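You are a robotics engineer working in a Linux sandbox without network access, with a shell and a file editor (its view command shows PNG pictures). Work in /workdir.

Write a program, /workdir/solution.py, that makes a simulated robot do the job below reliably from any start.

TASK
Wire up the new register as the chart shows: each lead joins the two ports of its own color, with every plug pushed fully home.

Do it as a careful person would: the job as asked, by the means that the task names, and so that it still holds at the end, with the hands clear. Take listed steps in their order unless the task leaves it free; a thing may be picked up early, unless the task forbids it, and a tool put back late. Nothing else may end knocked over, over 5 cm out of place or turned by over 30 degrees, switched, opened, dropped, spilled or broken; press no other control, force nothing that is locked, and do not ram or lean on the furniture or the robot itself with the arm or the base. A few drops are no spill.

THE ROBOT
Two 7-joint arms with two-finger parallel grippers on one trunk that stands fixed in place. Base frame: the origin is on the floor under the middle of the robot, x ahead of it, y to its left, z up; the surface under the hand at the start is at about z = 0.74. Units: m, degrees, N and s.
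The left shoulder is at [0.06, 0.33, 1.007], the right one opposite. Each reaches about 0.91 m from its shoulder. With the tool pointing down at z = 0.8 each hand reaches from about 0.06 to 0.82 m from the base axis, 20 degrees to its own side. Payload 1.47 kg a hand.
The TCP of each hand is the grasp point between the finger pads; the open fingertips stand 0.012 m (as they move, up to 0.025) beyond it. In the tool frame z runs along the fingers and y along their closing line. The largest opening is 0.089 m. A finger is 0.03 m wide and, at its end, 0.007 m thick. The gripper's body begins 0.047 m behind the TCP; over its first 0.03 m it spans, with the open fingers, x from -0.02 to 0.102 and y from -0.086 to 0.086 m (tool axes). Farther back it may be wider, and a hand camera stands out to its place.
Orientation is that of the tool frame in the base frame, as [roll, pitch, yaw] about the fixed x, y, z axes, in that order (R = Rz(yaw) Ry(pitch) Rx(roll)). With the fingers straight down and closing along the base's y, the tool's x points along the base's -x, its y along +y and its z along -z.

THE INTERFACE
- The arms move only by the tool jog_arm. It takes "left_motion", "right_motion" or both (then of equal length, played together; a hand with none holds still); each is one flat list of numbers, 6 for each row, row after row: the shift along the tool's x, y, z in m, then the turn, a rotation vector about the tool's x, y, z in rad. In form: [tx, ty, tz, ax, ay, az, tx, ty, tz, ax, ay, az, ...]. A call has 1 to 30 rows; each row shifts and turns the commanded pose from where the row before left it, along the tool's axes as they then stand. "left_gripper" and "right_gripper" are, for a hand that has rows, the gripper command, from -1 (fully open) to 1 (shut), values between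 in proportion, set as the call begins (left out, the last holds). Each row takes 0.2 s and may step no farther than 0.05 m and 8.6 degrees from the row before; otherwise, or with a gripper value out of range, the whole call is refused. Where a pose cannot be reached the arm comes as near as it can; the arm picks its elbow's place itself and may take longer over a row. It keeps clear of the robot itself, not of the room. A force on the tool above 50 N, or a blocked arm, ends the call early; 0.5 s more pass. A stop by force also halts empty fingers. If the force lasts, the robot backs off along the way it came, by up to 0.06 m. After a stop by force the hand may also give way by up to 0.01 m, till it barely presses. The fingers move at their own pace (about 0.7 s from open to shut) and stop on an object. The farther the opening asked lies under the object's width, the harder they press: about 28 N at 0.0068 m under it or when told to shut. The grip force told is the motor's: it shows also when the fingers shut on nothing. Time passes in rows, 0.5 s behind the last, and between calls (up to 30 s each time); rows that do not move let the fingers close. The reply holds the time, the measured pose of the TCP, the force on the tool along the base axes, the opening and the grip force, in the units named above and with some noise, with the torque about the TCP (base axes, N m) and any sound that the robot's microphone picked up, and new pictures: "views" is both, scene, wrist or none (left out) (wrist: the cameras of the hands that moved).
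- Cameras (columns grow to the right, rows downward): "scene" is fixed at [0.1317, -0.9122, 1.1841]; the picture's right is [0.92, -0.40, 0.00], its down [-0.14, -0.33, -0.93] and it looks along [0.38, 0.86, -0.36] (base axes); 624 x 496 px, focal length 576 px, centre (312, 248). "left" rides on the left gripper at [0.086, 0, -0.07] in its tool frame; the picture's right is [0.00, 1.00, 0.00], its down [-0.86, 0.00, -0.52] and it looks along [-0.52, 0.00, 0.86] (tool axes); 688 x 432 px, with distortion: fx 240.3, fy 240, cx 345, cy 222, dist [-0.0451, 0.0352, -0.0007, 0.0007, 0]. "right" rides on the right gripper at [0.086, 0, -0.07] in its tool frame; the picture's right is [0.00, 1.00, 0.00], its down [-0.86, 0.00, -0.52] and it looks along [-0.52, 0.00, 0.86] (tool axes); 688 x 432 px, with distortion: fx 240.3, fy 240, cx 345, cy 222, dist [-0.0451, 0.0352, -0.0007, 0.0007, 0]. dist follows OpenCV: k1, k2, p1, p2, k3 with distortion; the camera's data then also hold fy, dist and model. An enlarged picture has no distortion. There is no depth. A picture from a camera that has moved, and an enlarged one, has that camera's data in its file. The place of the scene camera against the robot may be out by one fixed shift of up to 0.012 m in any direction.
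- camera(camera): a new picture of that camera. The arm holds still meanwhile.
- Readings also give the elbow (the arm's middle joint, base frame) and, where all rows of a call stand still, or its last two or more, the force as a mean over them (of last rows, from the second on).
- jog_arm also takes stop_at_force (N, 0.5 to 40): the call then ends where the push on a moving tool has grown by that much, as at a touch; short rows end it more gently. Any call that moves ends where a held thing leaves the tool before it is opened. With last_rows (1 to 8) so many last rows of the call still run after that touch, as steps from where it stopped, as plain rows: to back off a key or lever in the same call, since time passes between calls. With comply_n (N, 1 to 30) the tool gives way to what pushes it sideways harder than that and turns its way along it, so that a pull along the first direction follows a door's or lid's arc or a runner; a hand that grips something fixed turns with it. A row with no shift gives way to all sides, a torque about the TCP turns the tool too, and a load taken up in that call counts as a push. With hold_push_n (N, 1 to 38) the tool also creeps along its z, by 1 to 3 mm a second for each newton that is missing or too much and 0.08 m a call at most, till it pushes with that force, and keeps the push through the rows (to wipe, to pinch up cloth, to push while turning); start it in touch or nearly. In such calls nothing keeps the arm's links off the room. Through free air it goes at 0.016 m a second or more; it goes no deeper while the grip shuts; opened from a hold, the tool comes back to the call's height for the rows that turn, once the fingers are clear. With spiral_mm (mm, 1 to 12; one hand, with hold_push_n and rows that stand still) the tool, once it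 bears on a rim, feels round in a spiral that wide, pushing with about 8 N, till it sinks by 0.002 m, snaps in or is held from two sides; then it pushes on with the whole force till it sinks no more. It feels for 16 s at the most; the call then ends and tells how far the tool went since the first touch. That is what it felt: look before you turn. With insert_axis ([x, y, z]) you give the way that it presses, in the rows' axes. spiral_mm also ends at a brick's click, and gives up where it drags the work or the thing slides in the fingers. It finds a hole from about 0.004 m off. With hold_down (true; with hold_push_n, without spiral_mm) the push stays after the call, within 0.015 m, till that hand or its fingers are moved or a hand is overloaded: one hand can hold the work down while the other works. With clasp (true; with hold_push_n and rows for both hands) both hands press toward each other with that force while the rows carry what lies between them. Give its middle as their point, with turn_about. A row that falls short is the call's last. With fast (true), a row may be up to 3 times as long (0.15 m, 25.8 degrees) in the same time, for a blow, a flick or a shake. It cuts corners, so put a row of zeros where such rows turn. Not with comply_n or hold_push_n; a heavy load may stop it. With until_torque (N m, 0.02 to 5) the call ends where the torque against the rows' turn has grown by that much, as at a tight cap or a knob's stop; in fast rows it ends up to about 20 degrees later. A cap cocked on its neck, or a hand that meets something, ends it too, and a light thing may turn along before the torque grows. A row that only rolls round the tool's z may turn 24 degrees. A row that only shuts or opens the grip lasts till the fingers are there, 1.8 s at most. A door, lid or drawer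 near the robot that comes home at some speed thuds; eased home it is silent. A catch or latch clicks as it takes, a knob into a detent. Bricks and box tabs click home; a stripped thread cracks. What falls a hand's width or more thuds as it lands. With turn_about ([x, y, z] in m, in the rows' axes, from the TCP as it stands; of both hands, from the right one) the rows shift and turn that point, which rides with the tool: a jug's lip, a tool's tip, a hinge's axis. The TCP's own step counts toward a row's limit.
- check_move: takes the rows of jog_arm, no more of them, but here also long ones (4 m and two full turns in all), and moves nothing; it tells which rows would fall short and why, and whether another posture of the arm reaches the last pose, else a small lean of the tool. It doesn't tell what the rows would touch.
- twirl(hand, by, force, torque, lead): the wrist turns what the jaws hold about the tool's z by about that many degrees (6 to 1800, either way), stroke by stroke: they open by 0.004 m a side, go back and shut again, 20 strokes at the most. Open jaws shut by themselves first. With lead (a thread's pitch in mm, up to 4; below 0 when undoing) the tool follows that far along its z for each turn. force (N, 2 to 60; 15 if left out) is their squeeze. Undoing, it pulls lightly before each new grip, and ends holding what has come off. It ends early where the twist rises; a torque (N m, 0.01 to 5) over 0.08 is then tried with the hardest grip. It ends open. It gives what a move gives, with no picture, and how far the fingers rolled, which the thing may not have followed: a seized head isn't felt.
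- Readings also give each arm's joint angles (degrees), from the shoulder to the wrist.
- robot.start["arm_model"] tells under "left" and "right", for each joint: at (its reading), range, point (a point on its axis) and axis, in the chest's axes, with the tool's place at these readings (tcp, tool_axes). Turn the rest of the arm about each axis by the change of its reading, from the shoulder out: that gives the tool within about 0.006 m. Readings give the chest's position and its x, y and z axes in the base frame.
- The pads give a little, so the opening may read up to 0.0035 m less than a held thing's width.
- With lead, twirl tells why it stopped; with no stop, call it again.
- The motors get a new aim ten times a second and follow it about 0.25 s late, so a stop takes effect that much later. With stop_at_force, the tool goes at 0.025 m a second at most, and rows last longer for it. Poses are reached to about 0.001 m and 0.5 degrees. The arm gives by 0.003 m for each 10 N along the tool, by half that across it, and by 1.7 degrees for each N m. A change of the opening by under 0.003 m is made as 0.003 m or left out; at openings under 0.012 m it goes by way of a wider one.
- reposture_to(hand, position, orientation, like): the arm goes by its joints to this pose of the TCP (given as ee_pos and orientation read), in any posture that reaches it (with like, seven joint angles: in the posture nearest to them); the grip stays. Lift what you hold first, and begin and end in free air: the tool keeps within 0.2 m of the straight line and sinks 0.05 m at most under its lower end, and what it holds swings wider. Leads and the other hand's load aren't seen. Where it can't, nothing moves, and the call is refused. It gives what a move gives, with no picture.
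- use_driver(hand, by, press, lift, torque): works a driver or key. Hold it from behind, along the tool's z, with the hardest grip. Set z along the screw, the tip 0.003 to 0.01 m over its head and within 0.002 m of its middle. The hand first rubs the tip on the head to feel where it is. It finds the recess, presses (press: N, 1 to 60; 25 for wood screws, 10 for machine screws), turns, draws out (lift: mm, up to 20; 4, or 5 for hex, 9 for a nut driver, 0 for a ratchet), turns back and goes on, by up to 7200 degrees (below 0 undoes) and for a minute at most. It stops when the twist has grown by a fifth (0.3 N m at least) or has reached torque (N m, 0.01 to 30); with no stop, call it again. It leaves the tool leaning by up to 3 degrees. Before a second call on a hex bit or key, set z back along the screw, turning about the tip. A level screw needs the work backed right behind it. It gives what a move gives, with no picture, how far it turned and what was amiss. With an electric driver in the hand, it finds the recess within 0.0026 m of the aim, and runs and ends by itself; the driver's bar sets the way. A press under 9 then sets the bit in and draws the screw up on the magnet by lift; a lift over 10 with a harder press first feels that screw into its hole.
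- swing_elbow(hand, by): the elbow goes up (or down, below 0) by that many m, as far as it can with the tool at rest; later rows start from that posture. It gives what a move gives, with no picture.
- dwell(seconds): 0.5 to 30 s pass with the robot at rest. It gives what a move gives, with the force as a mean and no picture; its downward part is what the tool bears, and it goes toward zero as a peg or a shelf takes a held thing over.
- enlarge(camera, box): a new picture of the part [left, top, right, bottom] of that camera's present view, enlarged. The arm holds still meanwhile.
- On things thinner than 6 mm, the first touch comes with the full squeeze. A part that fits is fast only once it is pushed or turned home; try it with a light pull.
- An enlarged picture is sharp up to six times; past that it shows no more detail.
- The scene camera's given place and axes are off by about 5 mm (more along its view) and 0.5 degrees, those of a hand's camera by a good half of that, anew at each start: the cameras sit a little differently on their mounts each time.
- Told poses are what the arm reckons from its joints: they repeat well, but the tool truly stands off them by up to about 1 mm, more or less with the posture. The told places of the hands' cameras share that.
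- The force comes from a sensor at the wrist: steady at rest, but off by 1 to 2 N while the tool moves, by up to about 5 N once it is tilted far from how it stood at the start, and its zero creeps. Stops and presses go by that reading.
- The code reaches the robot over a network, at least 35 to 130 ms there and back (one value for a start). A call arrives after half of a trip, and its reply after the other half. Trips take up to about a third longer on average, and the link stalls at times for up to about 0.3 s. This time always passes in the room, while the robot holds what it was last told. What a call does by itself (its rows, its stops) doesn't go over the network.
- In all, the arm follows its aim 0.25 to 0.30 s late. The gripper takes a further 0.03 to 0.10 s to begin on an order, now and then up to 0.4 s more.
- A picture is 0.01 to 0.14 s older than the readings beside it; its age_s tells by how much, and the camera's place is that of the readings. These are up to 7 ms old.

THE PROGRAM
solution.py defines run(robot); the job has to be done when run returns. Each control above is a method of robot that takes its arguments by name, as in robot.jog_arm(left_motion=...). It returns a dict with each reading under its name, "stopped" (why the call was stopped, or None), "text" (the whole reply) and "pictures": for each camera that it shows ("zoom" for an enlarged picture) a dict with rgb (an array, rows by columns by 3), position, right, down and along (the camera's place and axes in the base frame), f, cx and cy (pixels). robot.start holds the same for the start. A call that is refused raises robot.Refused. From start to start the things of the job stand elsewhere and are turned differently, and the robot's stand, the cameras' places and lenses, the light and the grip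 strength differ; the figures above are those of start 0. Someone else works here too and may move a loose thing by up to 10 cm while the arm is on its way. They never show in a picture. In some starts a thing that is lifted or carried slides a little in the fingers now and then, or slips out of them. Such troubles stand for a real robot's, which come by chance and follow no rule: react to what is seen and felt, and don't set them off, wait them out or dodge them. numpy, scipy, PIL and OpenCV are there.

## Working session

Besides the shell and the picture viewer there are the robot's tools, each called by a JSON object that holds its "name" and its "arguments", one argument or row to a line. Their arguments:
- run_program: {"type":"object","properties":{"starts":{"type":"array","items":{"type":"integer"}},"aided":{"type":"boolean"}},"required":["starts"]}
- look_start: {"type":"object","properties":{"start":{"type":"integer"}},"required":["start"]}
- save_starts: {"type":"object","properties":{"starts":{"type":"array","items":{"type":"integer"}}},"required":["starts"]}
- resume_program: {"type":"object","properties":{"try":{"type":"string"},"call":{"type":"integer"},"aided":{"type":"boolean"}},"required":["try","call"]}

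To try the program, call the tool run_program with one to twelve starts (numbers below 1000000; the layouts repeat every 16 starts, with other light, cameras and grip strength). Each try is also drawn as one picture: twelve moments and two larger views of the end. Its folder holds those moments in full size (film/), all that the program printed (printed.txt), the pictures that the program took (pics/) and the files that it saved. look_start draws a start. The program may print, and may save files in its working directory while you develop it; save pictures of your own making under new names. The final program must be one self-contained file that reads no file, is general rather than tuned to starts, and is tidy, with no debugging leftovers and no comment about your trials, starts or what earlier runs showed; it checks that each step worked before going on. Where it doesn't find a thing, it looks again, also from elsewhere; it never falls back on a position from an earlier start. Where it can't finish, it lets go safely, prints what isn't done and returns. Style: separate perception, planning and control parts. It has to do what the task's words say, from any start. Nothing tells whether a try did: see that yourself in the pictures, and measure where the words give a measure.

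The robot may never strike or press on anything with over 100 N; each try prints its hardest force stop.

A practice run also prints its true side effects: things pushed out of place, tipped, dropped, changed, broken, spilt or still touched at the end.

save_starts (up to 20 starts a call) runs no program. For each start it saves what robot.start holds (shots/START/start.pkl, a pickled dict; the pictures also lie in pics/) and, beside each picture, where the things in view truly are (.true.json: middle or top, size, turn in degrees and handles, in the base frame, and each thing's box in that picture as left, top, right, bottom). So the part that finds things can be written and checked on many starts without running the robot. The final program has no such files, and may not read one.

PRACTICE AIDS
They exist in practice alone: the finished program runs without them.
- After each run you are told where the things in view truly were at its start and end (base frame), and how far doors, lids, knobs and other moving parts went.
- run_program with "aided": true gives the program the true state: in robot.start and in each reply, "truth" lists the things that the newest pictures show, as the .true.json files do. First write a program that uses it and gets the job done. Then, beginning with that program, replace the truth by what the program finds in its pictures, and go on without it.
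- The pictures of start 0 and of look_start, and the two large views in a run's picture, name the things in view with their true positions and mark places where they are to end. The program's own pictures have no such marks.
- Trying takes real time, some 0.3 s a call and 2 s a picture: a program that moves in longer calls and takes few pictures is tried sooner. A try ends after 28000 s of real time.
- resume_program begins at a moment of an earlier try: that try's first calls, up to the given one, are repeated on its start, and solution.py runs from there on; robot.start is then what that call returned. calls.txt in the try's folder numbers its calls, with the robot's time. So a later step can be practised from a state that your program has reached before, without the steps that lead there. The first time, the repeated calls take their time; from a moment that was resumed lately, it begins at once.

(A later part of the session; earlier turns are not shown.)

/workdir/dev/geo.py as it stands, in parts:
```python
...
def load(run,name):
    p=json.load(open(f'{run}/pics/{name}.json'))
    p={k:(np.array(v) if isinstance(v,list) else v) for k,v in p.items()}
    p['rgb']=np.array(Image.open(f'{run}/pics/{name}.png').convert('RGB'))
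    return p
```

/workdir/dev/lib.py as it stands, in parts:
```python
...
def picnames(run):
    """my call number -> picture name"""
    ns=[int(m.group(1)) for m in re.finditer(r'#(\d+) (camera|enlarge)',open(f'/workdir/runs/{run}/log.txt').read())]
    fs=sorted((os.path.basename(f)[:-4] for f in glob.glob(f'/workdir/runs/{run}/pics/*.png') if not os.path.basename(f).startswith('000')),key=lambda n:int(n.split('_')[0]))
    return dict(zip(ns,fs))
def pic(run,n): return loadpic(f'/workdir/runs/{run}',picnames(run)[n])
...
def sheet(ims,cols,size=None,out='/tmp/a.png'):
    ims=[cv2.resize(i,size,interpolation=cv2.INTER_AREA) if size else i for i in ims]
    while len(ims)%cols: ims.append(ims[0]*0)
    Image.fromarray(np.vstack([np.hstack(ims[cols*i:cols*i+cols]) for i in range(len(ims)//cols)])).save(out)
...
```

View /tmp/a.png

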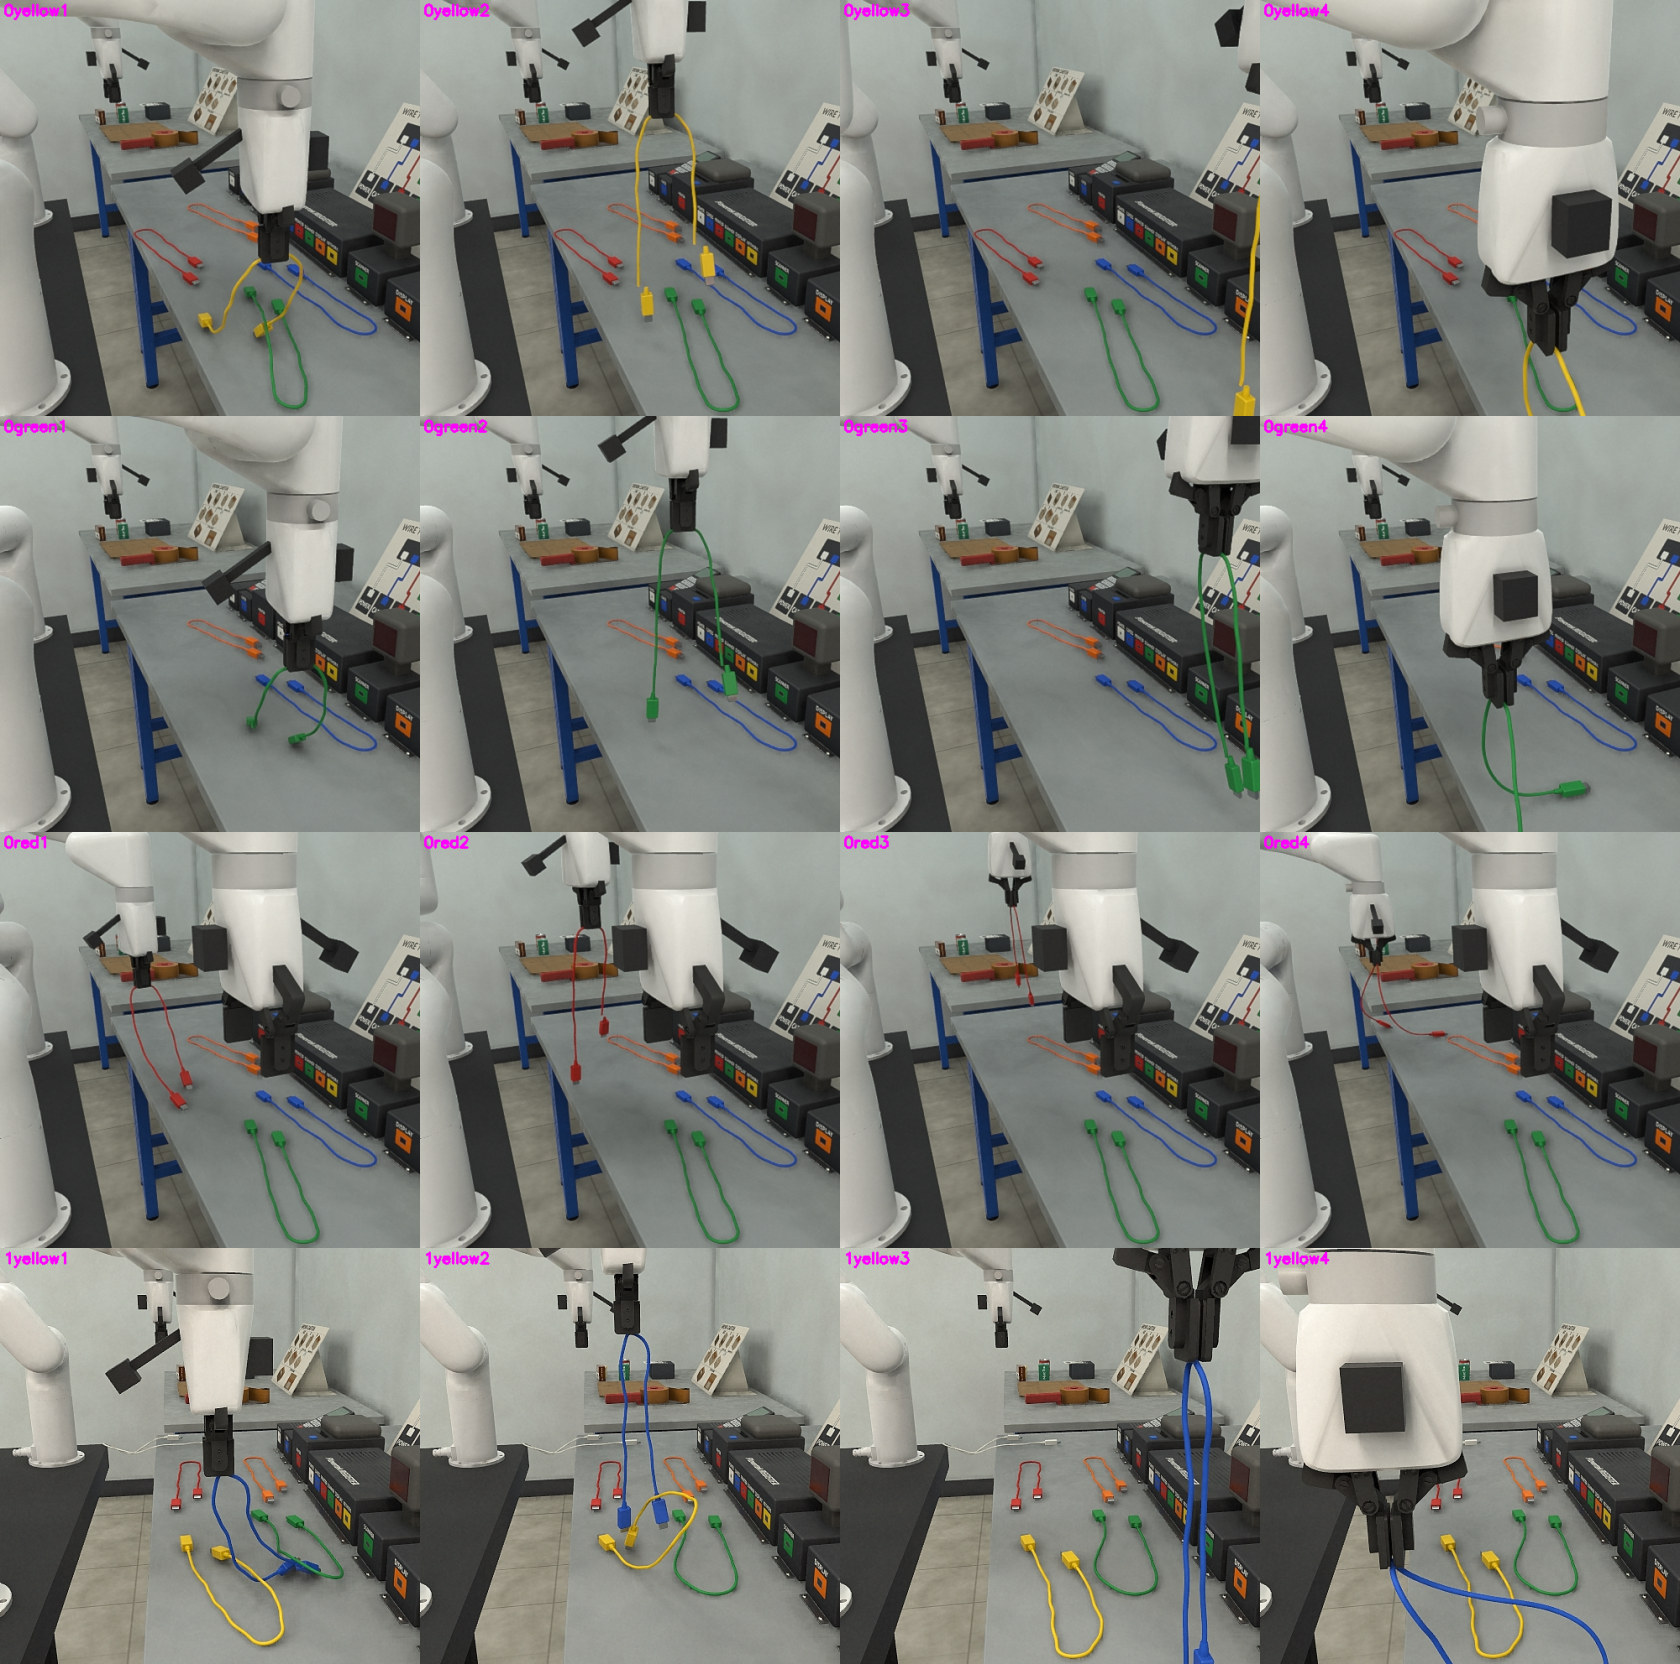

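```bash
cd /workdir; grep -E "#(5[1-6]) " runs/010_start3/log.txt | cut -c1-260 | sed 's/ q\[[^]]*\]//g'; ls runs/010_start3/film runs/010_start0/film | tr '\n' ' '; python - <<'E'
import sys; sys.path.insert(0,'/workdir/dev')
from lib import *
for s in range(16):
    t=json.load(open(f'/workdir/shots/{s}/pics/000_scene.true.json'))
    t=t if isinstance(t,list) else t.get('things',t)
    if s==0: print([x['name'] for x in t])
    print(s,[(x['name'],x.get('middle',x.get('top'))) for x in t if 'regis' in x['name'] or 'till' in x['name']][:1],end='; ')
a=pic('010_start0',253)['rgb']
fs=sorted(glob.glob('/workdir/runs/010_start3/film/*'))
f0=sorted(glob.glob('/workdir/runs/010_start0/film/*'))
L=lambda f:np.array(Image.open(f).convert('RGB'))
sheet([a,L(f0[10]),L(fs[3]),L(fs[4])],2,(640,460))
E
```

```text
   #51 t95.0 jog2 R [617.4, -129.2, 764.6] [180.0, 0.0, -128.2] F[-0.2, 0.1, 0.5] w3.4 {'right_gripper': 1.0}  
   #52 t99.5 jog4 R [586.3, -168.9, 814.6] [180.0, 0.0, -128.2] F[0.0, 0.1, -0.1] w3.4 {'stop_at_force': 6.0}  
   #53 t107.9 jog10 R [486.2, -254.5, 766.3] [-180.0, 0.2, -162.8] F[-0.2, 0.1, 0.6] w3.4 {'stop_at_force': 6.0} thud, thud 
   #54 t109.1 jog2 R [486.1, -254.6, 766.4] [179.9, 0.2, -162.9] F[-0.1, 0.1, 0.4] w13.7 {'right_gripper': 0.699}  
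   #55 t111.1 jog1 R [485.9, -254.0, 801.8] [-180.0, 0.2, -162.8] F[0.0, 0.1, 0.2] w13.7 {'stop_at_force': 12.0}  
   #56 t116.5 jog23 L [501.6, 42.5, 1009.8] [-179.9, -15.9, -0.1] F[0.2, -0.5, -0.4] w88.9 R [501.1, -437.6, 1009.3] [179.8, -16.0, -0.1] F[-0.1, 0.5, 0.1] w88.9 {'left
runs/010_start0/film: 00_0s.png 01_25s.png 02_65s.png 03_90s.png 04_113s.png 05_155s.png 06_194s.png 07_257s.png 08_302s.png 09_361s.png 10_448s.png 11_519s.png  runs/010_start3/film: 00_0s.png 01_26s.png 02_70s.png 03_89s.png 04_124s.png 05_148s.png 06_187s.png 07_226s.png 08_288s.png 09_346s.png 10_429s.png 11_486s.png ['white lead', 'white plug', 'white plug', 'blue lead', 'blue plug', 'blue plug', 'red lead', 'red plug', 'red plug', 'green lead', 'green plug', 'green plug', 'orange lead', 'orange plug', 'orange plug', 'yellow lead']
0 []; 1 []; 2 []; 3 []; 4 []; 5 []; 6 []; 7 []; 8 []; 9 []; 10 []; 11 []; 12 []; 13 []; 14 []; 15 []; 
```

View /tmp/a.png

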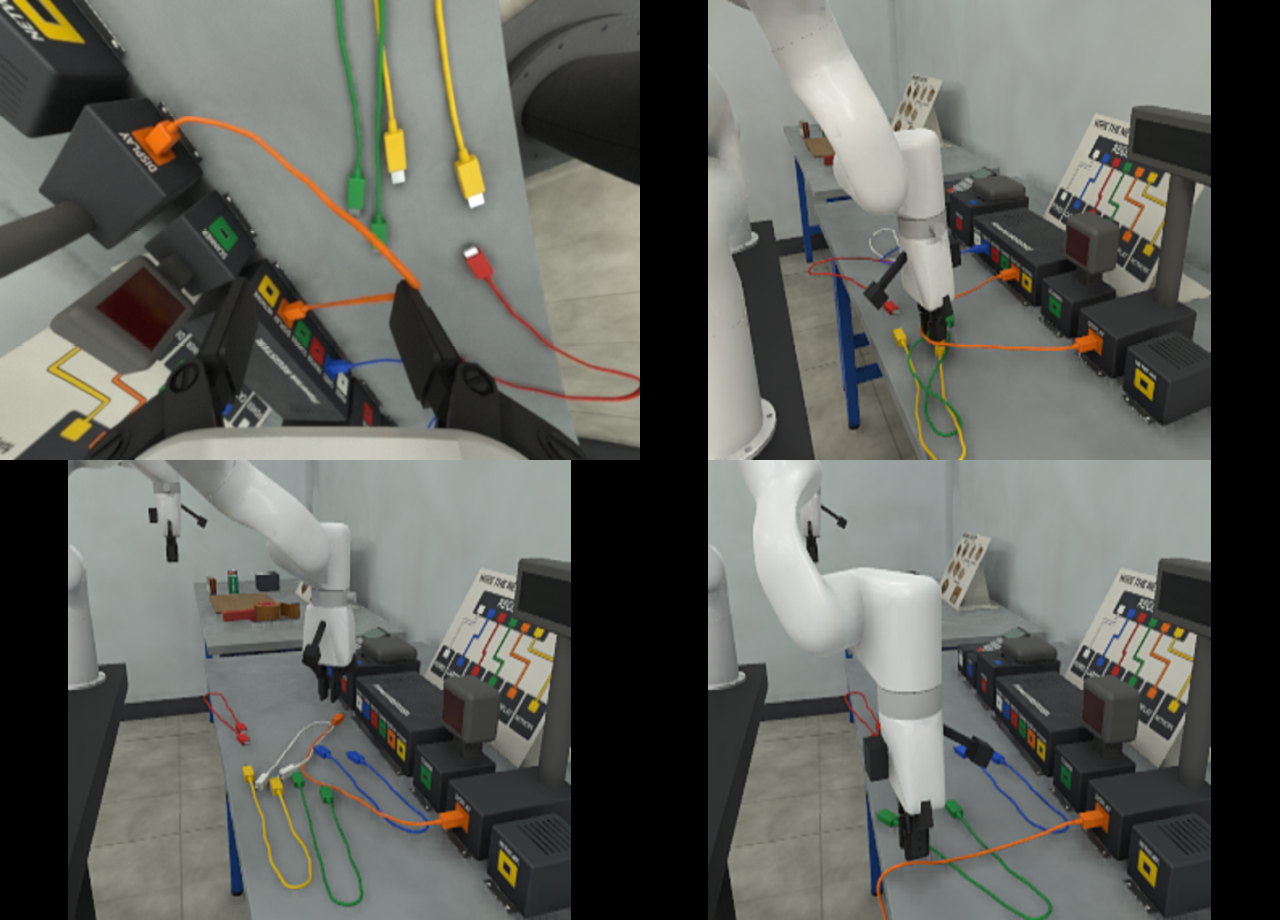

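```bash
cd /workdir; grep -h "^take_hold: w" runs/010*/log.txt | awk '{print $3}' | sort | uniq -c | tr '\n' ' '; grep -E "enlarge" runs/010_start0/log.txt | sed -n 9,13p | cut -c1-90; python - <<'E'
import sys; sys.path.insert(0,'/workdir/dev')
from lib import *
ns=[n for n in picnames('010_start0') if 89<n<118 and 'zoom' in picnames('010_start0')[n]]
print(ns)
sheet([pic('010_start0',n)['rgb'] for n in ns[:4]],2,(560,380))
E
```

```text
      1 0.0023       8 0.0027       1 0.0029       1 0.003       2 0.0032       1 0.0034       2 0.0035       1 0.0036       1 0.0127       1 0.0128       1 0.0132       2 0.0133       4 0.0167       2 0.0168       1 0.0172       1 0.0173       1 0.0177      10 0.0179       6 0.018    #92 enlarge {'camera': 'right', 'box': [263, 122, 423, 241]} [(433, 688, 3)]
   #101 enlarge {'camera': 'right', 'box': [273, 144, 415, 264]} [(433, 688, 3)]
   #107 enlarge {'camera': 'right', 'box': [265, 124, 423, 241]} [(433, 688, 3)]
   #116 enlarge {'camera': 'left', 'box': [276, 141, 417, 262]} [(433, 688, 3)]
   #122 enlarge {'camera': 'left', 'box': [274, 132, 423, 254]} [(433, 688, 3)]
[92, 101, 107, 116]
```

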